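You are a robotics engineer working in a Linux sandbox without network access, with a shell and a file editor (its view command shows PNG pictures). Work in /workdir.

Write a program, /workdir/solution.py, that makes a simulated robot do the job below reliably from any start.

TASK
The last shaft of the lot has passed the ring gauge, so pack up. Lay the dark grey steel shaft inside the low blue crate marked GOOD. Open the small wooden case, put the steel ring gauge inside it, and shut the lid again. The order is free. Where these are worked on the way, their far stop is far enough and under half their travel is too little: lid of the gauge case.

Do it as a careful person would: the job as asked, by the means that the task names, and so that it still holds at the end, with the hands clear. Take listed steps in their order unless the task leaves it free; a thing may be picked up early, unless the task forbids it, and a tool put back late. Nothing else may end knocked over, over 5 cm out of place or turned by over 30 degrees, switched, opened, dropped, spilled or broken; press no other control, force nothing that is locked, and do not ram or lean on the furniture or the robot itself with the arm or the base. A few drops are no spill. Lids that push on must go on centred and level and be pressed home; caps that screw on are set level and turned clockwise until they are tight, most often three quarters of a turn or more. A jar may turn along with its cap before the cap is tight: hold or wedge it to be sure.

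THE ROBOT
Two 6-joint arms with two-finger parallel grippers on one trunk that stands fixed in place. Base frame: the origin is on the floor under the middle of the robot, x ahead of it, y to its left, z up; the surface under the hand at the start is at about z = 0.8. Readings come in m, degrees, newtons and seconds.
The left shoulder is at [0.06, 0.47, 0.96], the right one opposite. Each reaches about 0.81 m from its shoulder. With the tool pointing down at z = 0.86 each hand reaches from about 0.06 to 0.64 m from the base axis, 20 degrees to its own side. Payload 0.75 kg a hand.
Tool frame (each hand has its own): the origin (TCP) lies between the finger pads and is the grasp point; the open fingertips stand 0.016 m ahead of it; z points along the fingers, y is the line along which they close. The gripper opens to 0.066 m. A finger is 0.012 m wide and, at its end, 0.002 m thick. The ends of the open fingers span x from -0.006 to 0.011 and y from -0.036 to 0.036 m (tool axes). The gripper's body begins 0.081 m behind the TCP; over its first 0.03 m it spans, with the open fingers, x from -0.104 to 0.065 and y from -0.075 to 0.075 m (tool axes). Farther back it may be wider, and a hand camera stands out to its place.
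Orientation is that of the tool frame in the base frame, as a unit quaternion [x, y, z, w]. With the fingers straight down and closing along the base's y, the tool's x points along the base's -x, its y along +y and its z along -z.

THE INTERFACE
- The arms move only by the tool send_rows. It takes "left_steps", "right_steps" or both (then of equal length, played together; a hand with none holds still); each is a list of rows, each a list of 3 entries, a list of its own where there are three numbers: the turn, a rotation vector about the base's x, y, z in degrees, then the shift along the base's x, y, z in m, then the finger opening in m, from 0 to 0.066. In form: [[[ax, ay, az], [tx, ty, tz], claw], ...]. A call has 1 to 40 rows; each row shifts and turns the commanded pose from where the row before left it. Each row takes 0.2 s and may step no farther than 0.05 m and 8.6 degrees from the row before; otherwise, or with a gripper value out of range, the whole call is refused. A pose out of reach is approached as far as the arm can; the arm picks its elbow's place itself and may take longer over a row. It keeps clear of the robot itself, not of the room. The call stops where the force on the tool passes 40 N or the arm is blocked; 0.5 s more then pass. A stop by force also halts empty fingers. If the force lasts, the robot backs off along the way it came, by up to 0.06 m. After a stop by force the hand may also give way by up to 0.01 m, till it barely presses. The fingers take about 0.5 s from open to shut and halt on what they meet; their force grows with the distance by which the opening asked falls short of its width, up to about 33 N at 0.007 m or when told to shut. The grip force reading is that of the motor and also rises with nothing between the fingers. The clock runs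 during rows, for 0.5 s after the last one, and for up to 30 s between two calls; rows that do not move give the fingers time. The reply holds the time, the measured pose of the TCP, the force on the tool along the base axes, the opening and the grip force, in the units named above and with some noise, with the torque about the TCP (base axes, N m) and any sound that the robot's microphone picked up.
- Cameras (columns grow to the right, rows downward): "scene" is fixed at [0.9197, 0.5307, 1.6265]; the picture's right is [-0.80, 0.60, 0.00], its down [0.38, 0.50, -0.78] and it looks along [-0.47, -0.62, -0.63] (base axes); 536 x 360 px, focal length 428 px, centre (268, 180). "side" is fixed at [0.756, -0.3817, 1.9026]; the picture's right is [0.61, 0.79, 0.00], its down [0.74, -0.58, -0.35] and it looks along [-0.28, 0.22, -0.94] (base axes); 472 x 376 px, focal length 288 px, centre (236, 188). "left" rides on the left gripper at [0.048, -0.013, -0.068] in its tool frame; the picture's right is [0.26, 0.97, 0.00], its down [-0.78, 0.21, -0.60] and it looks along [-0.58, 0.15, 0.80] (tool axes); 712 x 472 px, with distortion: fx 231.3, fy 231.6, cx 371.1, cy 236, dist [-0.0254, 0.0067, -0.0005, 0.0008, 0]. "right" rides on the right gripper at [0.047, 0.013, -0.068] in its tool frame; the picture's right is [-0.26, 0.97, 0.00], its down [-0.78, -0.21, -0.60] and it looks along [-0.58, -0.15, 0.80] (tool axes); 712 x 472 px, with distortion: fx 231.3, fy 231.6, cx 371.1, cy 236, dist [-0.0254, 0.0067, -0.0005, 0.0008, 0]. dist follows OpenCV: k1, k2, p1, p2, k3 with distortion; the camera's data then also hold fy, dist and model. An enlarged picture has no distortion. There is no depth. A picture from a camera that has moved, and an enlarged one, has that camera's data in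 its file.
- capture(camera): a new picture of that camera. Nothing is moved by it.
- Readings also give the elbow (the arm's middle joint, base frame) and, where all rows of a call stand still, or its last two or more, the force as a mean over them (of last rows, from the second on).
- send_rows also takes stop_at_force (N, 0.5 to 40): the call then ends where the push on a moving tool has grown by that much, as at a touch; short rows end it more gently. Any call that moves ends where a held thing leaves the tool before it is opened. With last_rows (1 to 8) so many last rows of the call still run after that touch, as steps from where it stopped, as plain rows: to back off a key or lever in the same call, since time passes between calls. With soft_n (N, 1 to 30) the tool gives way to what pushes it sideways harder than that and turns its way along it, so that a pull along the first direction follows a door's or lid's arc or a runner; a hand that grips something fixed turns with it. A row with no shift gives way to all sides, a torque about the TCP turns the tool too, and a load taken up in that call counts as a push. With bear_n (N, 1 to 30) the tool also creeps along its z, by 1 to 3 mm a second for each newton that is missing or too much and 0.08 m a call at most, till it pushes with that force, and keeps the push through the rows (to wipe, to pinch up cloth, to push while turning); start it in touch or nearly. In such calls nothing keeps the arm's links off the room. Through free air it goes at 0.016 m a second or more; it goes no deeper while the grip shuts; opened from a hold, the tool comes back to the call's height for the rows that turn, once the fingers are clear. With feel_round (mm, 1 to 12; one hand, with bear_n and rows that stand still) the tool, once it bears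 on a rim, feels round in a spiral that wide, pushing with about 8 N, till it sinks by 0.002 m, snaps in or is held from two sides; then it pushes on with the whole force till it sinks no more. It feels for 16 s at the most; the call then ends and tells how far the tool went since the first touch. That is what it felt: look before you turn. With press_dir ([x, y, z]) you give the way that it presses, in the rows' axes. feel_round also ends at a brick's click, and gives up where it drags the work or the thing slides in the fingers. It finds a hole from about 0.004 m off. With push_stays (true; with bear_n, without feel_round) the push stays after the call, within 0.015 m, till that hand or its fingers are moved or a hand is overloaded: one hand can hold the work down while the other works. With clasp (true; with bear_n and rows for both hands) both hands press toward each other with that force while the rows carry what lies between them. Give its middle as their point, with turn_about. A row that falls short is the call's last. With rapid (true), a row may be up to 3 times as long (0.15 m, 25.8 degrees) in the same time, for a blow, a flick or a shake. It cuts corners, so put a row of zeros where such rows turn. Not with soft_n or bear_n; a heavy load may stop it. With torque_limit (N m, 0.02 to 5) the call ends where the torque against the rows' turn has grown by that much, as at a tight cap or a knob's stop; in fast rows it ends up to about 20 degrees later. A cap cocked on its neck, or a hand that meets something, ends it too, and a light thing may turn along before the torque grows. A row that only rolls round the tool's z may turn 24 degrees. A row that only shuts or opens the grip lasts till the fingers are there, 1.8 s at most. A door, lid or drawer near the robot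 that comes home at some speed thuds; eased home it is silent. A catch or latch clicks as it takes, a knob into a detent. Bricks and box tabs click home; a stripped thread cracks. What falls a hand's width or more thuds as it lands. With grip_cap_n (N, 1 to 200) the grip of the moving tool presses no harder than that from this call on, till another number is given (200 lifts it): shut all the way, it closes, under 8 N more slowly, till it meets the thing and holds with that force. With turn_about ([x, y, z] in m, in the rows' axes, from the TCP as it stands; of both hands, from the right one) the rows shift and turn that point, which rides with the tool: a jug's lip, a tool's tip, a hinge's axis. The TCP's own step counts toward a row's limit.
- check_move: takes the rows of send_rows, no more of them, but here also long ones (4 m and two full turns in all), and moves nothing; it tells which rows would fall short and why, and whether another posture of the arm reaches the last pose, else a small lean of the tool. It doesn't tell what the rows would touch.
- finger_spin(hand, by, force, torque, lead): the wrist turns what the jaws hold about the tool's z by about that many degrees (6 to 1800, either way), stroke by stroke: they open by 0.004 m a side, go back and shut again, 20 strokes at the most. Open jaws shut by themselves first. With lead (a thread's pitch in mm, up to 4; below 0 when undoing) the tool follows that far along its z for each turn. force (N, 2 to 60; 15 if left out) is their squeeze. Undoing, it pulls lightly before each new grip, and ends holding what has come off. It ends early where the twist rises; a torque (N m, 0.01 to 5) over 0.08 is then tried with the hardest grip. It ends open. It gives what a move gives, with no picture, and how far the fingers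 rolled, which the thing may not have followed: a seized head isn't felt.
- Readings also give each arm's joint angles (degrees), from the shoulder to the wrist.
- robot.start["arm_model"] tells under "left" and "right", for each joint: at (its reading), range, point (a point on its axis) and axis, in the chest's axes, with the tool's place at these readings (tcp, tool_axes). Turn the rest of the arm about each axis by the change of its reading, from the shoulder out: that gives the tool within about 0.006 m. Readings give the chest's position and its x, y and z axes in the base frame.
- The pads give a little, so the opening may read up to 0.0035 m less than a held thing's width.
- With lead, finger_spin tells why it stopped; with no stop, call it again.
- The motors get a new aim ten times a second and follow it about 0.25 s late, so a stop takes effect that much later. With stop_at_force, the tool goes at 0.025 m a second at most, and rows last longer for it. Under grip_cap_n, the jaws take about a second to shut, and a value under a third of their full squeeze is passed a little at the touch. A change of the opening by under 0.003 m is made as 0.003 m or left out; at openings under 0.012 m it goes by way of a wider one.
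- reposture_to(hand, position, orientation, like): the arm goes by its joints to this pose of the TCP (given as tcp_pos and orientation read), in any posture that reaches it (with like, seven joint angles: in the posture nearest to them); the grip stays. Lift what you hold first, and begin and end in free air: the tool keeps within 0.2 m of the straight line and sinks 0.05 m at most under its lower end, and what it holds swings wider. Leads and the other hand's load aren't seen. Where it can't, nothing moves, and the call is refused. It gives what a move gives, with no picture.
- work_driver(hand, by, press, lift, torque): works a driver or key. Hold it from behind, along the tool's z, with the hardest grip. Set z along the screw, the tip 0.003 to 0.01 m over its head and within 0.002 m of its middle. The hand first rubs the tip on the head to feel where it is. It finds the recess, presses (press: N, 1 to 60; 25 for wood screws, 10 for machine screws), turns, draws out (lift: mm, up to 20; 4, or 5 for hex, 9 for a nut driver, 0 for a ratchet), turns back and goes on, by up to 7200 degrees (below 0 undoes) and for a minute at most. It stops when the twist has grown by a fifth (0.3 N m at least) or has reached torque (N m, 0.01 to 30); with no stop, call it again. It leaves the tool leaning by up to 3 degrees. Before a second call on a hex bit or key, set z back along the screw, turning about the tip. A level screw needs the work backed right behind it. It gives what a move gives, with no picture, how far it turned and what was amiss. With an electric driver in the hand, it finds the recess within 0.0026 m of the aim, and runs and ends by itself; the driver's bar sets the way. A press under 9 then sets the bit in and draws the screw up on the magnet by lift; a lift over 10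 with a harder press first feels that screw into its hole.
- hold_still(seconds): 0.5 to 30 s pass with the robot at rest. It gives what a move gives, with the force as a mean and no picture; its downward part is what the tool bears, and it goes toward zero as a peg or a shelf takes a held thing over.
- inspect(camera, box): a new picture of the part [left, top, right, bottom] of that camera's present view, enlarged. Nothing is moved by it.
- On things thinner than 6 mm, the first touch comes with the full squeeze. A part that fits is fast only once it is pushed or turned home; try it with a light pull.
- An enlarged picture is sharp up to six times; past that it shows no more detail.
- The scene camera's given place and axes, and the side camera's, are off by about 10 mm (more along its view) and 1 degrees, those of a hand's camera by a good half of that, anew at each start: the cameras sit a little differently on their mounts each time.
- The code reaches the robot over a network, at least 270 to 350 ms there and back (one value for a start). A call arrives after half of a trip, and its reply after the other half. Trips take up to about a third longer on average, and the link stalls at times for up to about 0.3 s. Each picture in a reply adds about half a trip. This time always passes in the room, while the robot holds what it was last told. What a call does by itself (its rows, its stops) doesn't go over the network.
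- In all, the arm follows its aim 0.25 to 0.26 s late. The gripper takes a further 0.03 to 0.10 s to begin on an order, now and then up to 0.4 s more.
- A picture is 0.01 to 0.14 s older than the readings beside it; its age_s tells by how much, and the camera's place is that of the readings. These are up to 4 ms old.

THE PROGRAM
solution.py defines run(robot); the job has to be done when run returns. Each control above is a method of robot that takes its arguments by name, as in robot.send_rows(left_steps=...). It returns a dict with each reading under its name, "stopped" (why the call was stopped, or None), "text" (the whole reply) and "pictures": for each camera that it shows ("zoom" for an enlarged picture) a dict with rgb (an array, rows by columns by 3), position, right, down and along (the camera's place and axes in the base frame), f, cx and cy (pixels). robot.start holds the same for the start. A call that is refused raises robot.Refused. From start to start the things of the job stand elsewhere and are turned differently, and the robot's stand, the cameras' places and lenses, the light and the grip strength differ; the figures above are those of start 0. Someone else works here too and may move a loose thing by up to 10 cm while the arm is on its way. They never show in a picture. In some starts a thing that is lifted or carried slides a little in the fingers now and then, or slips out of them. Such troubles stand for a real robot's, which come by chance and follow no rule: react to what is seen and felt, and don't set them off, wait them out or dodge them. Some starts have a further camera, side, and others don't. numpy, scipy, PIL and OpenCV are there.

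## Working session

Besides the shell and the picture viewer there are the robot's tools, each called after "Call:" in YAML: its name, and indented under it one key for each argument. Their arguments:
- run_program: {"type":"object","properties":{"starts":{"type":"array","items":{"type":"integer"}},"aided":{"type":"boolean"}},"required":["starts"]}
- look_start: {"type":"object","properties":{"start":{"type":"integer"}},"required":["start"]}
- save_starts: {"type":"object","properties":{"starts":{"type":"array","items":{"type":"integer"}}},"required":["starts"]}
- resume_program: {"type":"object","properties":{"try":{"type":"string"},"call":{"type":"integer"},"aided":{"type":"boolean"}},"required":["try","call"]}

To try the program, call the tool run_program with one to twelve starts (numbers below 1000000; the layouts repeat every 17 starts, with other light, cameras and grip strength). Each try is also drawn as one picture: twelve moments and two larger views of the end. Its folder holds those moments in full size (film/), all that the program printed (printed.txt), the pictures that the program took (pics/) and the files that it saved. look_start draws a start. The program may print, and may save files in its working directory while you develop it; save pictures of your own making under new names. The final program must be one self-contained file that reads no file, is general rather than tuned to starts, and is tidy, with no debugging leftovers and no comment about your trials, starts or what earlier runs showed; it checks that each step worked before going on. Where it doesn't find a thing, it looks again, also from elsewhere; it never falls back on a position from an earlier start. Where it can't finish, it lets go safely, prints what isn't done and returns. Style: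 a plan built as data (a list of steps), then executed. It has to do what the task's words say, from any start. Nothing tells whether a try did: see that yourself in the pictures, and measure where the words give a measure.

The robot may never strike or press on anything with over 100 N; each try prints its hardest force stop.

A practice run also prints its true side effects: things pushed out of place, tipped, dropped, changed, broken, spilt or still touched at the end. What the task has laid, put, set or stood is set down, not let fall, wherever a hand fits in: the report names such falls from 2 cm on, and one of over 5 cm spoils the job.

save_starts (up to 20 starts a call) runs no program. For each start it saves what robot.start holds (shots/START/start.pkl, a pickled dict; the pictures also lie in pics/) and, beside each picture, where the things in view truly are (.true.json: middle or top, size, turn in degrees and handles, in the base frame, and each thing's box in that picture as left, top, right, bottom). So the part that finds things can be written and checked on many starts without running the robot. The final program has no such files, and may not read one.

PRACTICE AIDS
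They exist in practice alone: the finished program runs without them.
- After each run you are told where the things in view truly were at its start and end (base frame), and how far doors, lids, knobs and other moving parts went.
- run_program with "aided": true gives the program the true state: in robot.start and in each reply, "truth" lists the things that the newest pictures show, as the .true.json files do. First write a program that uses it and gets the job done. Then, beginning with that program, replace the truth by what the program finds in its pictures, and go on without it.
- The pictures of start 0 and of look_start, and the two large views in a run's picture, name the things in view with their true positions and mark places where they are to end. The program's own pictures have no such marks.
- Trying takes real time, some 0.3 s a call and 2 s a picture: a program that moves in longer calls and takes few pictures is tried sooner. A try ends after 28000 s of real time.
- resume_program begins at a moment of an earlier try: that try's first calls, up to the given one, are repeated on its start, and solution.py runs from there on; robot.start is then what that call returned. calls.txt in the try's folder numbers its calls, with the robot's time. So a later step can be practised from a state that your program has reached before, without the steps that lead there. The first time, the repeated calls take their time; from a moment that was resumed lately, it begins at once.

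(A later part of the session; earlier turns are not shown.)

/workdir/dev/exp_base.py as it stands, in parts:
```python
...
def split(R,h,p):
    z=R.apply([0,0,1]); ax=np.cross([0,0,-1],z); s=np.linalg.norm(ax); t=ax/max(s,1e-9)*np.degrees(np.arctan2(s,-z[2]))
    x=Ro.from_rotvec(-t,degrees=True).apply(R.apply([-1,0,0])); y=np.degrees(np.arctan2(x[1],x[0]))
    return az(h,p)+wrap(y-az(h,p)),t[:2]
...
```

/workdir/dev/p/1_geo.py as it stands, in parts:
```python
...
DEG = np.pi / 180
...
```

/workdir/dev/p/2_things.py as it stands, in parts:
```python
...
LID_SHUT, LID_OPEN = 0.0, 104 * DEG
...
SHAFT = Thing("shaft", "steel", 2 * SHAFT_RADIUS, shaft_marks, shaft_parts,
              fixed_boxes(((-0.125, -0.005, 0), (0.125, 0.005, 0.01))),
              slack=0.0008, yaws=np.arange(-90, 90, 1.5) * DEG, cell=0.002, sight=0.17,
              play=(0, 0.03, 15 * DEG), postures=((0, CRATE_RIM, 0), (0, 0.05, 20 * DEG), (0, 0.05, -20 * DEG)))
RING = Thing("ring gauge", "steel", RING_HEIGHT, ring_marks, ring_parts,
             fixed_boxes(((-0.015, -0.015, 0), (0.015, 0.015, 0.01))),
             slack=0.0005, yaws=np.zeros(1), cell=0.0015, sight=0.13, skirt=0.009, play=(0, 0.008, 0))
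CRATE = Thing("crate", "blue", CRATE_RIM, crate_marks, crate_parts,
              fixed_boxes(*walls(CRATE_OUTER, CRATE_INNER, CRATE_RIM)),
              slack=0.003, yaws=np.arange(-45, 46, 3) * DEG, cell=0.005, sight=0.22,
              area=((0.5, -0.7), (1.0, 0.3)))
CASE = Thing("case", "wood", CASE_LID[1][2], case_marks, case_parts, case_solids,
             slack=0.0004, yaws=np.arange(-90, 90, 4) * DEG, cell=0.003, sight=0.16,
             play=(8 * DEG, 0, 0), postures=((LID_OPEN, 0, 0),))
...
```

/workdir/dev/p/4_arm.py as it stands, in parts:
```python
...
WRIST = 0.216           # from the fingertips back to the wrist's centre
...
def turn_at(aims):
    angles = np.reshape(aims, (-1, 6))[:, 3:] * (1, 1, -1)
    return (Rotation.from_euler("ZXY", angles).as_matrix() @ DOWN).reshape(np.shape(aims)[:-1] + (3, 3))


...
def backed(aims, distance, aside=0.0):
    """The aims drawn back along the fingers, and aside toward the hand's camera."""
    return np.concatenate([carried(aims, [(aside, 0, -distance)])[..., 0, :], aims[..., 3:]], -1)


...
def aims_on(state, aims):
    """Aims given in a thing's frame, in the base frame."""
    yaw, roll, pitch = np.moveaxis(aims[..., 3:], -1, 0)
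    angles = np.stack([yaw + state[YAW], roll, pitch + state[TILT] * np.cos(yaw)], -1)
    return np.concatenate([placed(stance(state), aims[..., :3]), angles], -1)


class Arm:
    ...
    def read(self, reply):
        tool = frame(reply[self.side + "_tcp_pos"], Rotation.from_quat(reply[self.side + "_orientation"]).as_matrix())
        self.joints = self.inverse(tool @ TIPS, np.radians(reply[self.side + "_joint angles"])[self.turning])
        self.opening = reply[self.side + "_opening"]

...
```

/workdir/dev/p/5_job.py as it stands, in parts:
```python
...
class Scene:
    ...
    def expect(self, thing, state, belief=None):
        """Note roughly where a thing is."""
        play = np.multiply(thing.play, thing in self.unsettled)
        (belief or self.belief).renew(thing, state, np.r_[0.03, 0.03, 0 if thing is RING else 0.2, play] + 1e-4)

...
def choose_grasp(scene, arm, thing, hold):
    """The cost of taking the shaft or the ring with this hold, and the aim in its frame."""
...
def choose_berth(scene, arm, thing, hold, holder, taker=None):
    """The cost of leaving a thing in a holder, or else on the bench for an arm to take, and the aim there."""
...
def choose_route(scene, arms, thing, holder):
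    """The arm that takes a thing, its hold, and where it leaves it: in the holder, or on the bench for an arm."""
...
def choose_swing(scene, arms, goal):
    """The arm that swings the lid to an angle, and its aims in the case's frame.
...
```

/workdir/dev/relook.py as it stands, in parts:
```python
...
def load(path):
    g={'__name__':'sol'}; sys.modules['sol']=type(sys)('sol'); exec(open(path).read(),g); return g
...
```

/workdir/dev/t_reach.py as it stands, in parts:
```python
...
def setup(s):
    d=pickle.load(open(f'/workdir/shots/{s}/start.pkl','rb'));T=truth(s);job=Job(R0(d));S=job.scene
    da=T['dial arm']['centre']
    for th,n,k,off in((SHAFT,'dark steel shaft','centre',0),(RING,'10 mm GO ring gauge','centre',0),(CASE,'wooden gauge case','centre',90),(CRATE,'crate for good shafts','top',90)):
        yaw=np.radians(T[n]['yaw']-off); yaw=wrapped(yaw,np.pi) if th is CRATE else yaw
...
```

```bash
cd /workdir; sed -n 291,550p dev/p/5_job.py; cat dev/tail.py dev/inject.py
```

```text
        for other in self.arms:
            if other is not arm:
                self.park(other)
        self.cross(arm, goal, within)

    def lower(self, arm, aim, floor):
        """Go down gently to an aim; if that is near the floor under it, till the hand or its load touches."""
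        gap = carried(aim, gripper_points(arm.opening))[:, 2].min() - BENCH - floor
        aim = lifted(aim, max(-gap, 0))
        arm.move(lifted(aim, 0.014), within=(0.004, 0.004, 0.012))
        for depth in (0.004, 0.008, 0.012) if gap < 0.01 else (0,):
            stopped = arm.follow([lifted(aim, -depth)], stop_at_force=15)
            height = arm.aim()[2] - aim[2]
            if height < 0.007 and (stopped or height > 0.0025 - depth):
                return
        if height > 0.007:
            raise Trouble(f"the {arm.side} hand did not get down")

    # -------- seeing

    def fixed_views(self):
        for arm in self.arms:
            self.park(arm)
        pictures = [self.robot.capture(camera=name)["pictures"][name]
                    for name in ("scene", "side") if name in self.robot.start["pictures"]]
        return [View(picture, camera_pose(picture)) for picture in pictures]

    def spots(self, thing):
        """Where to seek a thing: where it was, where the fixed cameras see it, then all over."""
        if thing in self.scene:
            yield self.scene[thing]
        yield from self.scene.survey(self.fixed_views(), thing)[:2]
        yield from grid(*(np.arange(low + 0.16, high, 0.2) for low, high in zip(*thing.area)), *[[0]] * 4)

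    def look(self, arm, thing, spot, in_doubt=False):
        """Tells whether a thing is seen. One that has fallen is seen from either side, too, to tell its height."""
        if not self.scene.look(arm, thing, spot, in_doubt):
            return False
        if thing in self.scene.unsettled and thing is not CASE:
            here, pose = arm.aim(), stance(self.scene[thing])
            step = np.r_[0.15 * np.linalg.norm(placed(arm.hand(), arm.mount[:3, 3]) - pose[:3, 3]) * pose[:3, 1], 0, 0, 0]
            for aside in (here + step, here - step):
                if choose(arm, aside[None, None], arm.claw, self.scene.obstacles(without=thing))[0] < np.inf:
                    arm.move(aside)
                    self.scene.look(arm, thing, self.scene[thing])
        return True

    def find(self, thing, arm=None):
        """Seek a thing and measure it, with this arm or the nearest; returns the arm."""
        for spot in self.spots(thing):
            looker = arm or min(self.arms, key=lambda arm: np.linalg.norm(arm.shoulder[:2] - spot[:2]))
            outlook = choose_outlook(self.scene, looker, thing, spot)
            if outlook is not None:
                self.travel(looker, outlook, 0.02)
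                if not looker.load and looker.claw < OPEN:
                    looker.grip(OPEN)
                if self.look(looker, thing, spot, in_doubt=True):
                    return looker
        raise Missing(f"the {thing.name} was not found")

    def close_in(self, arm, thing, stations):
        """Go from aim to aim in a thing's frame, and measure the thing anew at each."""
        for k, station in enumerate(stations):
            state = self.scene[thing]
            if k == 0:
                self.travel(arm, aims_on(state, station))
            else:
                arm.move(aims_on(state, station))
            if not self.look(arm, thing, state):
                self.scene.doubt(arm)
                raise Trouble(f"the {thing.name} is not where it was")
            moved = difference(stance(self.scene[thing]), stance(state))
            if np.linalg.norm(moved[:3]) > 0.025 or np.linalg.norm(moved[3:]) > 12 * DEG:
                raise Trouble(f"the {thing.name} has been moved")

    # -------- handling

    def pick(self, arm, thing, hold):
        cost, aim = choose_grasp(self.scene, arm, thing, hold)
        print("grasp %.1f" % cost, np.degrees(aim[3:]))  #DEV
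        if cost == np.inf:
            raise Trouble(f"the {thing.name} is out of reach")
        arm.grip(GRIPS[thing].gape)
        self.close_in(arm, thing, [backed(aim, 0.05), backed(aim, 0.02)])
        state = self.scene[thing]
        self.lower(arm, aims_on(state, aim), self.scene.floor(thing, state))
        arm.grip(0)
        if not arm.holds(thing):
            self.scene.doubt(arm)
            raise Trouble(f"the fingers missed the {thing.name}")
        arm.load = Load(thing, hold, local(arm.hand(), placed(stance(state), box_edges(*thing.solids(0)[0][1:]))))
        self.scene.unsettled.discard(thing)
        arm.move(lifted(arm.aim(), 0.03), within=0.02)

    def put(self, arm, holder=None, taker=None):
        """Set the load down in a holder, or else on the bench for an arm to take."""
        thing = arm.load.thing
        if holder is CASE or (holder and (arm, holder) not in self.scene.seen):
            self.find(holder, arm)
        cost, aim = choose_berth(self.scene, arm, thing, arm.load.hold, holder, taker)
        print("berth %.1f" % cost, aim[:3] * 1000, np.degrees(aim[3:]))  #DEV
        if cost == np.inf:
            self.destination = (None, None)
            raise Trouble(f"there is no place within reach for the {thing.name}")
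        if holder:
            self.close_in(arm, holder, [lifted(aim, 0.045) if holder is CASE else aim + (-0.16, 0, 0.1, 0, 0, 0)])
        there = aims_on(self.scene[holder], aim)
        self.travel(arm, lifted(there, 0.03), 0.015)
        self.lower(arm, there, self.scene.floor(thing, there))
        self.let_go(arm)

    def let_go(self, arm):
        """Open the fingers, note where their load is, and draw the hand back."""
        load, arm.load, aim = arm.load, None, arm.aim()
        if load:
            self.scene.expect(load.thing, np.r_[carried(aim, load.points).mean(0)[:2], aim[3], 0,
                                                self.scene.floor(load.thing, aim), 0])
        arm.grip(GRIPS[load.thing].release if load else max(arm.claw, min(arm.opening + 0.02, OPEN)))
        arm.move(lifted(arm.aim(), 0.05), within=0.02)

    # -------- the steps and their checks

    def get_ready(self):
        for arm in self.arms:
            self.park(arm)
            arm.calibrate()
        views = self.fixed_views()
        for thing in THINGS:
            for state in self.scene.survey(views, thing)[:1]:
                self.scene.expect(thing, state)
        self.find(CRATE)

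    def is_ready(self):
        return any(thing is CRATE for _, thing in self.scene.seen)

    def carrier(self, thing):
        return next((arm for arm in self.arms if arm.load and arm.load.thing is thing), None)

    def transfer(self, thing, holder):
        arm = self.carrier(thing)
        if arm is None:
            arm, hold, self.destination = choose_route(self.scene, self.arms, thing, holder)
            for part in (self.destination[0], thing):
                if part and (arm, part) not in self.scene.seen:
                    self.find(part, arm)
            if STAND in self.scene and (arm, STAND) not in self.scene.seen:
                if np.linalg.norm(self.scene[STAND][:2] - self.scene[thing][:2]) < 0.22:
                    self.scene.look(arm, STAND, self.scene[STAND])
            self.pick(arm, thing, hold)
        self.put(arm, *self.destination)

    def is_inside(self, thing, holder):
        """Whether a thing lies in a holder. If it fell there, it has yet to be set down properly."""
        if self.carrier(thing):
            return False
        arm, fallen = self.find(thing), thing in self.scene.unsettled
        if fallen or self.scene.holder_at(self.scene[thing]) is holder:
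            self.find(holder, arm)
        return not fallen and self.scene.holder_at(self.scene[thing]) is holder

    def swing_lid(self, goal):
        arm, path = choose_swing(self.scene, self.arms, max(goal, 2 * DEG))
        if (arm, CASE) not in self.scene.seen:
            self.find(CASE, arm)
        arm.grip(GRIPS[CASE].gape)
        self.close_in(arm, CASE, [backed(path[0], 0.05), backed(path[0], 0.02)])
        state = self.scene[CASE]
        arm.move(aims_on(state, path[0]), within=0.0015)
        arm.grip(0, force=5)
        self.scene.unsettled.add(CASE)
        for angle, aim in zip(np.linspace(state[LID], goal, len(path))[1:], aims_on(state, path[1:])):
            if not arm.holds(CASE) or arm.follow([aim]):
                break
            self.scene.expect(CASE, np.r_[state[:LID], angle, 0, 0])
        arm.grip(GRIPS[CASE].release)
        arm.move(backed(arm.aim(), 0.04), within=0.02)

    def lid_is(self, goal):
        self.find(CASE)
        return abs(self.scene[CASE][LID] - goal) < (3.5 if goal == LID_SHUT else 12) * DEG

    def withdraw(self):
        for arm in self.arms:
            self.park(arm)

    def hands_are_clear(self):
        return all(arm.parked for arm in self.arms)

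    # -------- trouble

    def recover(self, give_up=False):
        """Get each hand that is at work into free air; giving up, it first sets its load down."""
        self.scene.seen.clear()
        for arm in self.arms:
            if arm.load and not arm.holds(arm.load.thing):
                self.scene.unsettled.add(arm.load.thing)
                self.let_go(arm)
            elif arm.load and give_up:
                self.put(arm)
            elif arm.load:
                arm.move(lifted(arm.aim(), 0.02), within=0.02)
            elif not arm.parked:
                self.let_go(arm)


@dataclass(frozen=True)
class Step:
    words: str
    act: Callable           # does it
    is_done: Callable       # looks whether it is done
    arguments: tuple = ()
    needs: str = None       # the step without which it makes no sense


PLAN = [
    Step("look over the bench", Job.get_ready, Job.is_ready),
    Step("lay the shaft in the crate", Job.transfer, Job.is_inside, (SHAFT, CRATE), needs="look over the bench"),
    Step("open the case", Job.swing_lid, Job.lid_is, (LID_OPEN,)),
    Step("put the ring gauge in the case", Job.transfer, Job.is_inside, (RING, CASE), needs="open the case"),
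    Step("shut the case", Job.swing_lid, Job.lid_is, (LID_SHUT,), needs="open the case"),
    Step("draw the hands back", Job.withdraw, Job.hands_are_clear),
]
TRIES = 7


def execute(job, step):
    """Work at a step till it is seen to be done; tells whether it is."""
    troubles = (Trouble, job.robot.Refused)
    for tries_left in range(TRIES, -1, -1):
        try:
            if step.is_done(job, *step.arguments):
                return True
            if tries_left:
                step.act(job, *step.arguments)
        except troubles as trouble:
            print(f"{step.words}: {trouble}")
            with suppress(*troubles):
                job.recover()
            if isinstance(trouble, Missing):
                break
    with suppress(*troubles):
        job.recover(give_up=True)
    return False


def run(robot):
    job, undone = Job(robot), []
    for step in PLAN:
        print("STEP", step.words)  #DEV
        if step.needs in undone or not execute(job, step):
            undone.append(step.words)
    print("Not done: " + "; ".join(undone) if undone else "All is packed up.")


# ================= development only
import sys, pickle, os, traceback, time
np.set_printoptions(precision=1, suppress=True, linewidth=200)
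TRUTH = {}; REC = None
NAMES = {"shaft": "dark steel shaft", "ring gauge": "10 mm GO ring gauge", "case": "wooden gauge case", "crate": "crate for good shafts"}
class Rec:
    def __init__(s, r):
        s.r, s.start, s.Refused, s.log, s.n, s.last = r, r.start, r.Refused, [], 0, r.start
        s.note(r.start)
    def note(s, rep):
        done = set()
        for t in rep.get("truth", []):
            old = TRUTH.setdefault(t["name"], {})
            if t["name"] in NAMES.values() and t["name"] not in done:
                done.add(t["name"]); b = np.array(t.get("centre") or t.get("top")); n = t["name"][-10:]
                side = next((k for k in ("left", "right") if k + "_tcp_pos" in rep and rep[k + "_opening"] < 0.033 and rep[k + "_grasp_force"] > 15 and "c" not in t["name"] and np.linalg.norm(b - rep[k + "_tcp_pos"]) < 0.06), None)
                if side:
                    rel = Rotation.from_quat(rep[side + "_orientation"]).inv().apply(b - rep[side + "_tcp_pos"]) * 1000
                    if old.get("rel") is None or np.linalg.norm(rel - old["rel"]) > 3: print("   INHAND", n, rel, "at", b * 1000, t.get("foot_top_z"), "t", rep.get("time_s")); old["rel"] = rel
                    old["pos"] = b
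                elif "time_s" in rep:
                    if old.get("pos") is not None and np.linalg.norm((b - old["pos"])[:2 if "crate" in t["name"] else 3]) > 0.004: print("   MOVED", n, old["pos"] * 1000, "->", b * 1000, "yaw", old.get("yaw"), t.get("yaw"), "t", rep.get("time_s")); old["pos"] = b
                    old.setdefault("pos", b); old["rel"] = None
            old.update(t)
    def __getattr__(s, name):
        def call(**kw):
            rep = getattr(s.r, name)(**kw); s.note(rep); s.log.append((name, kw, rep))
            if name != "capture":
                s.last = rep
                for l in rep["text"].split("\n"):
                    if "short" in l or "sound" in l: print("   !", l[:200])
            else: s.n += 1
            return rep
        return call
_follow, _measure, _grip, _run, _search, _cal, _send = Arm.follow, Scene.measure, Arm.grip, run, search, Arm.calibrate, Arm.send
def lidtruth(s):
    t = TRUTH.get(NAMES["case"])
    return "case %s %s lid %s" % (np.array(t["centre"]) * 1000, t["yaw"], TRUTH.get("lid of the gauge case", {}).get("now")) if t and 0.024 < s.opening < 0.0295 and not s.load and s.claw == 0 else ""
def fa(a): return "[%.0f %.0f %.0f | %.0f %.0f %.0f]" % (*(a[:3] * 1000), *np.degrees(a[3:]))
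def follow(s, aims, **kw):
    try: return _follow(s, aims, **kw)
    finally:
        e = s.aim() - aims[-1]; e[3:] = wrapped(e[3:]); L = REC.last
        print("  t%.0f" % L["time_s"], "c%d" % len(REC.log), s.side[0], "->", fa(aims[-1]), "e", e[:3] * 1000, "F", np.round(L[s.side + "_contact_force"]).astype(int), "op %.1f" % (s.opening * 1000), "G" if kw else "", lidtruth(s), "STOP " + L["stopped"][:90] if L["stopped"] else "")
def grip(s, *a, **kw):
    r = _grip(s, *a, **kw); L = REC.last
    print("  grip", s.side[0], a, "op %.1f" % (s.opening * 1000), "gf", L[s.side + "_grasp_force"], "F", np.round(L[s.side + "_contact_force"]).astype(int), fa(s.aim()), "STOP " + L["stopped"][:90] if L["stopped"] else ""); return r
def calibrate(s):
    return _cal(s)
def search(view, thing, *a, **kw):
    r = _search(view, thing, *a, **kw); print("  search", thing.name, "%.2f" % r[0], np.round(r[1][:2] * 1000), "%.0f %.0f" % tuple(np.degrees(r[1][2:4]))); return r
def describe(b, thing):
    out = "at %s yaw %.1f" % (b[:2] * 1000, np.degrees(b[2])) + (" lid %.1f" % np.degrees(b[3]) if thing is CASE else " z %.1f tilt %.1f" % (805 + 1000 * b[4], np.degrees(b[5])) if min(abs(b[4] - k) for k in (0, .006, .014)) > 2e-4 else "")
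    t = TRUTH.get(NAMES.get(thing.name))
    if t:
        out += " off %s" % ((b[:2] - (t.get("centre") or t["top"])[:2]) * 1000)
        if thing is not RING: out += " %.1f" % np.degrees(wrapped(b[2] - np.radians(t["yaw"] - (0 if thing is SHAFT else 90)), 2 * np.pi if thing is CASE else np.pi))
        if " z " in out: out += " truez %.0f" % (1000 * t["centre"][2])
        if thing is CASE: out += " truelid %s" % TRUTH.get("lid of the gauge case", {}).get("now")
    return out
COUNT = {}
def measure(s, arm, view, thing, guess=None, *a, **kw):
    r = _measure(s, arm, view, thing, guess, *a, **kw); o = s.report["outline"]; n = REC.n
    COUNT[n] = k = COUNT.get(n, 0) + 1
    im = cv2.resize(view.lens["rgb"][..., ::-1], None, fx=2, fy=2, interpolation=cv2.INTER_CUBIC)
    for u, v in o: cv2.circle(im, (int(round(2 * u + .5)), int(round(2 * v + .5))), 2, (255, 0, 255), -1)
    os.makedirs("ov", exist_ok=True); cv2.imwrite("ov/%02d_%d_%s.jpg" % (n, k, thing.name[:4]), im, [1, 80])
    print("M#%d_%d" % (n, k), arm.side[0], thing.name[:5], "stay" if guess is None else "free", "%.2f" % r[0], describe(r[1][thing], thing), "dz %.1f" % (1000 * (arm.hand(r[1].marginal(arm.errors)[0])[2, 3] - arm.hand()[2, 3])))
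    return r
Arm.follow, Scene.measure, Arm.grip, Arm.calibrate = follow, measure, grip, calibrate
def run(robot):
    global REC
    class Tee:
        def __init__(s): s.f, s.o = open("out.txt", "w"), sys.stdout
        def write(s, x):
            s.f.write(x)
            if x.startswith(tuple(p.words + ":" for p in PLAN) + ("Not done",)): s.o.write(x + "\n")
        def flush(s): s.f.flush()
    sys.stdout = t = Tee(); REC = Rec(robot); t0 = time.process_time()
    try: _run(REC)
    except Exception: print(traceback.format_exc()); t.o.write("EXCEPTION\n")
    finally:
        print("cpu %.0f" % (time.process_time() - t0)); t.flush(); sys.stdout = t.o; pickle.dump((robot.start, REC.log), open("log.pkl", "wb"))


# ================= development only: emulated troubles
import zlib
_run2, _find, _put = run, Job.find, Job.put
def run(robot):
    rng = np.random.default_rng(zlib.crc32(np.round(robot.start["pictures"]["scene"]["position"], 3).tobytes()) + SALT)
    todo = {k for k, p in ODDS.items() if rng.random() < p}
    if "noside" in todo: robot.start["pictures"].pop("side", None)
    state = {"budget": None}
    def put(s, arm, *a):
        key = "drop " + arm.load.thing.name[:4]
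        if key in todo:
            todo.discard(key); state["budget"] = int(rng.integers(*SPAN[arm.load.thing.name[:4]])); print("INJECT", key, "after", state["budget"], "rows")
        return _put(s, arm, *a)
    _close = Job.close_in
    def close_in(s, arm, thing, stations):
        key = ("move " if not arm.load else "shift ") + thing.name[:4]
        if key in todo:
            todo.discard(key); a = rng.uniform(0, 6.3); d = rng.uniform(0.03, 0.1); b = s.scene.belief
            ch = np.array([d * np.cos(a), d * np.sin(a), 0 if thing is RING else rng.uniform(-.4, .4) * (0.3 if thing is CRATE else 1), 0, 0, 0])
            b.mean[b.slots[thing]] += ch; print("INJECT", key, ch * 1000)
        return _close(s, arm, thing, stations)
    class Wrap:
        start, Refused = robot.start, robot.Refused
        def capture(s, **kw): return robot.capture(**kw)
        def send_rows(s, **kw):
            key = next(k for k in kw if k.endswith("_steps")); rows = kw[key]
            if state["budget"] is not None and rows[0][2] == 0:
                if state["budget"] < len(rows):
                    z = [[0, 0, 0], [0, 0, 0]]; op = REC.last[key[:-5] + "opening"] + 0.006
                    rep = dict(robot.send_rows(**{key: rows[:state["budget"]] + [z + [0], z + [op], z + [op], z + [op], z + [0], z + [0], z + [0]]}))
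                    state["budget"] = None; rep["stopped"] = "the held thing left the tool"; print("INJECT dropped at", rep[key[:-5] + "tcp_pos"]); return rep
                state["budget"] -= len(rows)
            return robot.send_rows(**kw)
    Job.put, Job.close_in = put, close_in
    _run2(Wrap())
```

```bash
cd /workdir; export OMP_NUM_THREADS=1 OPENBLAS_NUM_THREADS=1; ls runs | tail -30; cat dev/t_reach.py; cat dev/t_search.py; cat dev/lib.py | head -60; python3 - <<'E'
import pickle, numpy as np
s=pickle.load(open('shots/0/start.pkl','rb'))
np.set_printoptions(precision=4,suppress=True)
m=s['arm_model']['left']
for k,v in m.items(): print(k, np.array(v))
E
```

```text
018_start98
019_start106
019_start109
019_start111
019_start113
019_start114
019_start117
019_start118
019_start81
020_start123456
020_start20411
020_start271828
020_start31415
020_start500003
020_start5032
020_start654321
020_start7027
020_start77777
020_start999331
021_start204
021_start205
021_start206
021_start207
021_start208
021_start209
022_start205
022_start206
022_start207
022_start208
022_start209
import sys; exec(open('/workdir/dev/lib.py').read())
def truth(s):
    T={}
    for f in glob.glob(f'/workdir/shots/{s}/pics/*.true.json'):
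        for t in json.load(open(f))['things']: T.setdefault(t['name'],{}).update(t)
    return T
def setup(s):
    d=pickle.load(open(f'/workdir/shots/{s}/start.pkl','rb'));T=truth(s);job=Job(R0(d));S=job.scene
    da=T['dial arm']['centre']
    for th,n,k,off in((SHAFT,'dark steel shaft','centre',0),(RING,'10 mm GO ring gauge','centre',0),(CASE,'wooden gauge case','centre',90),(CRATE,'crate for good shafts','top',90)):
        yaw=np.radians(T[n]['yaw']-off); yaw=wrapped(yaw,np.pi) if th is CRATE else yaw
        S.expect(th,np.r_[T[n][k][:2],yaw,0,0,0])
    S.expect(STAND,np.r_[da[0]+.022,da[1]+.004,0,0,0,0]); return job,S
if __name__=='__main__':
  for s in map(int,sys.argv[1:]):
    job,S=setup(s); print(s,end=' ')
    t=time.time(); choose_route(S,job.arms,SHAFT,CRATE); t1=time.time()-t
    S.expect(CASE,S[CASE]+(0,0,0,LID_OPEN,0,0)); t=time.time(); print('   %.1fs'%t1,end=' '); choose_route(S,job.arms,RING,CASE)
import sys,pickle,json,glob,time
exec(''.join(open(f).read() for f in sorted(glob.glob('/workdir/dev/p/[123]_*.py'))))
np.set_printoptions(precision=1,suppress=True,linewidth=200)
def truth(s):
    T={}
    for f in glob.glob(f'/workdir/shots/{s}/pics/*.true.json'):
        for t in json.load(open(f))['things']: T.setdefault(t['name'],{}).update(t)
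    da=T['dial arm']['centre']
    return {SHAFT:T['dark steel shaft']['centre'][:2],RING:T['10 mm GO ring gauge']['centre'][:2],CASE:T['wooden gauge case']['centre'][:2],CRATE:T['crate for good shafts']['top'][:2],STAND:[da[0]+.022,da[1]+.004]}
AREA={CRATE:((0.5,-0.7),(1.0,0.3)),STAND:((0.5,-0.3),(0.8,0.4))}
if __name__=='__main__':
  for s in range(int(sys.argv[1]),int(sys.argv[2])):
    d=pickle.load(open(f'/workdir/shots/{s}/start.pkl','rb'));T=truth(s);o=f'{s:2d}'
    for cam in('scene','side'):
        v=View(d['pictures'][cam],camera_pose(d['pictures'][cam]));o+=' |'
        for th in(SHAFT,RING,CASE,CRATE,STAND):
            sc,st=search(v,th,AREA.get(th,WORK_AREA));e=np.linalg.norm(st[:2]-T[th])*1000
            o+=f' {th.name[:2]} {sc:.2f} {e:3.0f}'+('*' if e>55 else ' ')
    for h in('left','right'):
        p=d['pictures'][h];hand=frame(d[h+'_tcp_pos'],Rotation.from_quat(d[h+'_orientation']).as_matrix())@TIPS
        nom=np.linalg.inv(hand)@camera_pose(p);m,sh=fit_mount(View(p,camera_pose(p)),nom,d[h+'_opening']);o+=f' {(m-nom)[:3,3]*1000}{sh:.2f}'
    print(o.replace('  ',' '))
import sys,pickle,json,glob,time,os
exec(''.join(open(f).read() for f in sorted(glob.glob('/workdir/dev/p/[0-9]_*.py'))))
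np.set_printoptions(precision=2,suppress=True,linewidth=200)
class R0:
    def __init__(s,start): s.start=start
at [51.16 13.22  0.01 73.03 -0.03 94.5  51.16]
range [[-175.  175.]
 [-104.   70.]
 [   0.    0.]
 [   2.  178.]
 [-175.  175.]
 [-105.  126.]
 [-175.  175.]]
point [[ 0.06    0.47   -0.0481]
 [ 0.06    0.47    0.    ]
 [ 0.06    0.47    0.    ]
 [ 0.1394  0.3714  0.2784]
 [ 0.2646  0.216   0.2915]
 [ 0.3271  0.1382  0.2981]
 [ 0.3263  0.1393  0.1933]]
axis [[ 0.      0.     -1.    ]
 [ 0.7789  0.6272  0.    ]
 [ 0.      0.      0.    ]
 [ 0.7789  0.6272  0.    ]
 [-0.6258  0.7772 -0.0654]
 [ 0.7789  0.6272  0.0006]
 [ 0.0078 -0.0105  0.9999]]
slides [False False False False False False False]
tcp [0.3257 0.1403 0.0983]
tool_axes [[-1.     -0.0009  0.007 ]
 [-0.0008  0.9999  0.0105]
 [-0.007   0.0105 -0.9999]]
```

```bash
cd /workdir; export OMP_NUM_THREADS=1 OPENBLAS_NUM_THREADS=1; cat > dev/wr.py <<'E'
import sys,pickle,numpy as np
for r in sys.argv[1:]:
    try: st,log=pickle.load(open(r+'/log.pkl','rb'))
    except Exception as e: print(r,'no log'); continue
    rows=[]
    for i,(n,kw,rep) in enumerate(log):
        if n!='send_rows': continue
        side=next(k for k in kw if k.endswith('_steps'))[:-6]
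        j=np.array(rep[side+'_joint angles']); rows.append((j[5]*np.cos(np.radians(j[4])),i+1,side[0],j[4],j[5],j[6],j[3],rep[side+'_opening']))
    rows.sort()
    print(r.split('/')[-1],' | '.join('c%d %s in%.0f roll%.0f p%.0f op%.0f'%(x[1],x[2],x[0],x[3],x[4],x[7]*1000) for x in rows[:3]),' max|j7| %.0f max p %.0f min elbow %.0f'%(max(abs(x[5]) for x in rows),max(x[4] for x in rows),min(x[6] for x in rows)))
E
python3 dev/wr.py runs/01[89]_* runs/02*; grep -h "^swing" runs/01[89]_*/out.txt runs/020*/out.txt | sort | uniq -c | sort -k3 -n | tail -70
```

```text
018_start47 c20 r in13 roll-12 p13 op9 | c17 r in14 roll-70 p42 op44 | c18 r in15 roll-70 p42 op9  max|j7| 128 max p 82 min elbow 33
018_start64 c20 r in12 roll-10 p12 op9 | c17 r in14 roll-71 p42 op44 | c18 r in14 roll-71 p42 op9  max|j7| 129 max p 85 min elbow 35
018_start81 c32 r in11 roll-74 p41 op20 | c30 r in11 roll-74 p41 op44 | c31 r in11 roll-74 p41 op0  max|j7| 128 max p 92 min elbow 61
018_start98 c20 r in12 roll-12 p12 op9 | c18 r in14 roll-70 p42 op9 | c17 r in15 roll-70 p42 op44  max|j7| 128 max p 83 min elbow 30
019_start106 c18 r in21 roll40 p28 op9 | c17 r in21 roll40 p28 op44 | c16 r in24 roll36 p30 op44  max|j7| 96 max p 90 min elbow 47
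019_start109 c20 r in38 roll0 p38 op9 | c18 r in39 roll-8 p40 op9 | c17 r in40 roll-8 p40 op44  max|j7| 81 max p 94 min elbow 53
019_start111 c18 r in35 roll14 p36 op9 | c17 r in36 roll14 p37 op44 | c20 r in38 roll3 p38 op9  max|j7| 116 max p 104 min elbow 38
019_start113 c18 r in1 roll-28 p1 op9 | c17 r in1 roll-26 p1 op44 | c14 r in3 roll-17 p3 op44  max|j7| 154 max p 89 min elbow 48
019_start114 c20 r in22 roll-1 p22 op9 | c17 r in31 roll-56 p56 op44 | c18 r in31 roll-56 p56 op9  max|j7| 114 max p 102 min elbow 40
019_start117 c99 l in4 roll-25 p4 op55 | c98 l in4 roll-17 p4 op28 | c39 l in6 roll-18 p6 op66  max|j7| 70 max p 97 min elbow 36
019_start118 c20 r in39 roll-5 p39 op9 | c74 l in39 roll-27 p44 op44 | c73 l in39 roll-27 p44 op30  max|j7| 123 max p 105 min elbow 43
019_start81 c21 r in12 roll-9 p12 op9 | c20 r in13 roll-8 p13 op9 | c17 r in14 roll-71 p42 op44  max|j7| 154 max p 86 min elbow 33
020_start123456 c18 r in0 roll-89 p14 op9 | c17 r in0 roll-88 p14 op44 | c14 r in3 roll-78 p16 op44  max|j7| 114 max p 98 min elbow 34
020_start20411 c18 r in0 roll-15 p0 op9 | c17 r in0 roll-15 p0 op44 | c14 r in2 roll-17 p2 op44  max|j7| 107 max p 114 min elbow 30
020_start271828 c99 l in4 roll-11 p4 op56 | c98 l in4 roll-6 p4 op28 | c39 l in5 roll-11 p5 op66  max|j7| 70 max p 99 min elbow 34
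020_start31415 c20 r in39 roll-4 p39 op9 | c75 l in41 roll-25 p45 op30 | c76 l in41 roll-24 p45 op44  max|j7| 110 max p 106 min elbow 41
020_start500003 c21 r in38 roll-5 p38 op9 | c77 l in39 roll-27 p44 op30 | c78 l in39 roll-27 p44 op44  max|j7| 122 max p 102 min elbow 46
020_start5032 c18 r in17 roll39 p21 op9 | c17 r in17 roll38 p22 op44 | c16 r in19 roll36 p24 op44  max|j7| 138 max p 112 min elbow 50
020_start654321 c17 r in18 roll32 p21 op44 | c18 r in18 roll32 p22 op9 | c16 r in21 roll28 p24 op44  max|j7| 136 max p 98 min elbow 52
020_start7027 c49 l in32 roll-21 p34 op55 | c48 l in32 roll-20 p34 op28 | c89 l in36 roll-16 p37 op28  max|j7| 156 max p 95 min elbow 51
020_start77777 c18 r in1 roll-86 p14 op9 | c17 r in1 roll-85 p14 op44 | c14 r in4 roll-76 p15 op44  max|j7| 110 max p 96 min elbow 38
020_start999331 c18 r in6 roll55 p11 op44 | c19 r in6 roll54 p11 op9 | c15 r in10 roll42 p13 op44  max|j7| 137 max p 108 min elbow 47
021_start204 c16 r in16 roll41 p21 op44 | c17 r in16 roll41 p21 op9 | c15 r in19 roll36 p24 op44  max|j7| 139 max p 108 min elbow 26
021_start205 c42 r in21 roll-9 p21 op9 | c47 r in30 roll1 p30 op24 | c46 r in30 roll1 p30 op9  max|j7| 111 max p 103 min elbow 40
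021_start206 c24 r in-1 roll-94 p15 op44 | c25 r in-1 roll-94 p15 op44 | c26 r in-1 roll-93 p15 op9  max|j7| 120 max p 107 min elbow 24
021_start207 c26 r in8 roll52 p12 op9 | c25 r in8 roll51 p12 op44 | c12 r in10 roll21 p10 op44  max|j7| 137 max p 106 min elbow 45
021_start208 c25 r in21 roll40 p27 op9 | c24 r in21 roll40 p27 op44 | c23 r in24 roll36 p29 op44  max|j7| 96 max p 100 min elbow 27
021_start209 c47 l in-27 roll5 p-27 op28 | c45 l in-26 roll5 p-26 op66 | c46 l in-26 roll5 p-26 op66  max|j7| 70 max p 81 min elbow 36
022_start205 c58 r in22 roll-10 p22 op9 | c62 r in31 roll1 p31 op9 | c63 r in31 roll0 p31 op24  max|j7| 113 max p 102 min elbow 42
022_start206 c26 r in1 roll-87 p13 op44 | c27 r in1 roll-87 p13 op9 | c23 r in3 roll-77 p14 op44  max|j7| 112 max p 105 min elbow 28
022_start207 c62 r in-7 roll-141 p9 op44 | c63 r in-7 roll-140 p9 op9 | c53 r in-6 roll-150 p7 op44  max|j7| 153 max p 105 min elbow 43
022_start208 c56 r in4 roll26 p5 op9 | c55 r in4 roll24 p5 op44 | c54 r in8 roll14 p8 op44  max|j7| 96 max p 101 min elbow 44
022_start209 c80 l in-15 roll-169 p15 op66 | c78 l in-15 roll-168 p15 op66 | c81 l in-14 roll-168 p14 op66  max|j7| 176 max p 80 min elbow 27
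      1 swing 1.3 left [180.   0.  25.  50.]
      2 swing 1.3 left [ 0.  0. 25. 50.]
      1 swing 1.4 left [ 0.  0. 25. 50.]
      1 swing 1.4 left [ 0.  0. 30. 50.]
      3 swing 1.5 left [ 0.  0. 25. 50.]
      1 swing 1.6 left [180.   0.  25.  50.]
      1 swing 1.7 left [ 0.  0. 20. 40.]
      1 swing 1.8 left [ 0.  0. 20. 40.]
      1 swing 1.8 left [180.   0.  20.  50.]
      2 swing 1.9 left [180.   0.  20.  50.]
      1 swing 2.0 left [ 0.  0. 15. 40.]
      1 swing 2.0 left [180.   0.  15.  40.]
      1 swing 2.2 left [ 0.  0. 15. 40.]
      1 swing 2.6 left [ 0.  0. 25. 40.]
      1 swing 2.7 left [180.   0.  20.  40.]
      1 swing 2.8 left [ 0.  0. 30. 40.]
      2 swing 2.9 left [ 0.  0. 10. 50.]
      1 swing 3.0 left [ 0.  0. 30. 40.]
      1 swing 3.2 left [180.   0.  20.  40.]
      1 swing 3.3 left [ 0.  0. 40. 50.]
      1 swing 3.4 left [ 0.  0. 40. 50.]
      1 swing 3.8 left [ 0.  0. 40. 50.]
      1 swing 3.9 left [ 0.  0. 35. 40.]
      3 swing 4.0 left [180.   0.  -5.  30.]
      1 swing 4.2 left [180.   0.  -5.  30.]
      1 swing 4.7 left [ 0.  0. 30. 30.]
      1 swing 6.5 left [ 0.  0. 40. 30.]
      1 swing 7.1 left [ 0.  0. 35. 30.]
      1 swing 7.4 left [ 0.  0. 35. 20.]
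      1 swing 7.7 left [ 0.  0. 40. 30.]
```

```bash
cd /workdir; export OMP_NUM_THREADS=1 OPENBLAS_NUM_THREADS=1; cat dev/ed.py; cat > dev/t_reach2.py <<'E'
import sys; exec(open('/workdir/dev/t_reach.py').read().split("if __name__")[0])
import io,contextlib
def info(arm,aims):
    aims=np.atleast_2d(aims); w=backed(aims,WRIST)[...,:3]-arm.shoulder; st=np.linalg.norm(w,axis=-1); az=np.arctan2(w[:,1],w[:,0]); f=turn_at(aims)[...,2]
    b=np.arcsin(w[:,2]/st)-np.arccos(st/.606)-np.arctan2(f[:,2],f[:,0]*np.cos(az)+f[:,1]*np.sin(az))
    return 'b%.0f s%.0f'%(np.degrees(b.min()),1000*st.max())
for s in map(int,sys.argv[1:]):
    job,S=setup(s); o='%2d'%s
    with contextlib.redirect_stdout(io.StringIO()):
      for th,ho in((SHAFT,CRATE),(RING,CASE)):
        if th is RING:
            arm,path=choose_swing(S,job.arms,LID_OPEN); o+=' | swing %s %s lean %.0f..%.0f r%.0f'%(arm.side[0],info(arm,aims_on(S[CASE],path)),*np.degrees(path[[0,-1],5]*np.cos(path[0,3])),np.degrees(path[0,4]))
            S.expect(CASE,S[CASE]+(0,0,0,LID_OPEN,0,0))
        arm,hold,(h,t)=choose_route(S,job.arms,th,ho); c,a=choose_grasp(S,arm,th,hold); c2,a2=choose_berth(S,arm,th,hold,h,t)
        o+=' | %s %s p%.0f r%.0f %.1f %s > %s %.1f %s x%.0f'%(th.name[:2],arm.side[0],hold[0]/DEG,a[4]/DEG,c,info(arm,aims_on(S[th],a)),h.name[:2] if h else 'RELAY',c2,info(arm,aims_on(S[h],a2)),a2[0]*1000)
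    print(o)
E
time python3 dev/t_reach2.py $(seq 0 16)
```

```text
def sub(p,*pairs):
    p='/workdir/dev/p/'+p; s=open(p).read()
    for a,b in pairs:
        if isinstance(a,tuple): i=s.index(a[0]); j=s.index(a[1],i); s=s[:i]+b+s[j:]
        else: assert a in s,a; s=s.replace(a,b)
    open(p,'w').write(s)
 0 | sh r p25 r0 1.0 b19 s325 > cr 2.7 b43 s561 x-38 | swing l b36 s519 lean -25..25 r0 | ri l p20 r0 0.8 b49 s548 > ca 0.7 b29 s339 x0
 1 | sh r p35 r0 2.1 b56 s500 > cr 5.3 b33 s571 x-27 | swing l b42 s561 lean -20..30 r0 | ri l p-10 r0 0.2 b73 s540 > ca 0.2 b69 s491 x7
 2 | sh r p35 r0 2.0 b1 s293 > cr 5.1 b32 s568 x-27 | swing l b51 s565 lean -5..35 r0 | ri r p-10 r0 0.2 b69 s536 > ca 2.2 b69 s560 x7
 3 | sh r p20 r0 0.6 b23 s352 > cr 5.5 b37 s569 x-32 | swing l b42 s529 lean -25..25 r0 | ri l p35 r0 2.5 b35 s561 > ca 2.1 b37 s376 x-0
 4 | sh r p25 r0 1.0 b21 s342 > cr 2.7 b43 s561 x-38 | swing l b65 s515 lean -25..25 r0 | ri r p25 r0 1.0 b39 s522 > ca 1.1 b44 s547 x6
 5 | sh r p10 r0 0.2 b30 s304 > cr 2.8 b44 s555 x-38 | swing l b-26 s587 lean -55..-15 r0 | ri l p35 r0 2.6 b35 s563 > ca 2.0 b29 s457 x-0
 6 | sh r p20 r0 0.6 b24 s366 > cr 1.8 b46 s552 x-38 | swing l b36 s524 lean -15..25 r0 | ri l p25 r0 1.8 b47 s562 > ca 1.5 b83 s496 x-0
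 7 | sh r p10 r0 0.2 b41 s400 > cr 2.8 b44 s555 x-38 | swing l b55 s544 lean -20..20 r0 | ri r p15 r0 0.4 b50 s520 > ca 0.5 b54 s541 x7
 8 | sh r p20 r0 0.7 b20 s282 > cr 1.8 b46 s552 x-38 | swing l b59 s546 lean -25..25 r0 | ri l p30 r0 1.7 b39 s554 > ca 1.6 b84 s518 x-0
 9 | sh r p10 r0 0.2 b38 s370 > cr 2.8 b44 s555 x-38 | swing l b59 s570 lean -40..10 r0 | ri r p15 r0 0.4 b44 s477 > RELAY 4.4 b31 s379 x431
10 | sh r p10 r0 0.3 b48 s399 > cr 2.8 b44 s555 x-38 | swing l b19 s542 lean -30..20 r0 | ri r p15 r0 0.5 b53 s526 > RELAY 1.3 b52 s534 x331
11 | sh r p35 r0 2.0 b2 s335 > cr 5.1 b32 s568 x-27 | swing l b19 s546 lean 10..40 r0 | ri r p10 r0 0.2 b46 s461 > RELAY 3.6 b57 s530 x330
12 | sh r p40 r0 2.6 b39 s429 > cr 5.7 b27 s567 x-27 | swing l b80 s554 lean -25..25 r0 | ri l p30 r0 1.9 b62 s555 > ca 1.6 b76 s538 x-0
13 | sh r p45 r0 3.3 b15 s366 > cr 12.5 b28 s588 x-32 | swing l b33 s485 lean -10..30 r0 | ri l p20 r0 0.7 b48 s540 > ca 0.9 b72 s457 x0
14 | sh r p30 r0 1.5 b17 s316 > cr 3.3 b39 s563 x-32 | swing l b28 s580 lean -45..-5 r0 | ri l p40 r0 3.1 b29 s561 > ca 2.5 b38 s459 x-0
15 | sh r p10 r0 0.2 b55 s488 > cr 2.7 b44 s555 x-38 | swing l b2 s563 lean -35..-5 r0 | ri l p15 r0 0.4 b43 s480 > ca 0.5 b37 s425 x7
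16 | sh r p10 r0 0.2 b45 s449 > cr 2.7 b44 s555 x-38 | swing l b54 s552 lean -25..15 r0 | ri l p20 r0 0.7 b49 s547 > ca 0.7 b44 s439 x0
real	3m37.018s
user	3m32.220s
sys	0m4.448s
```

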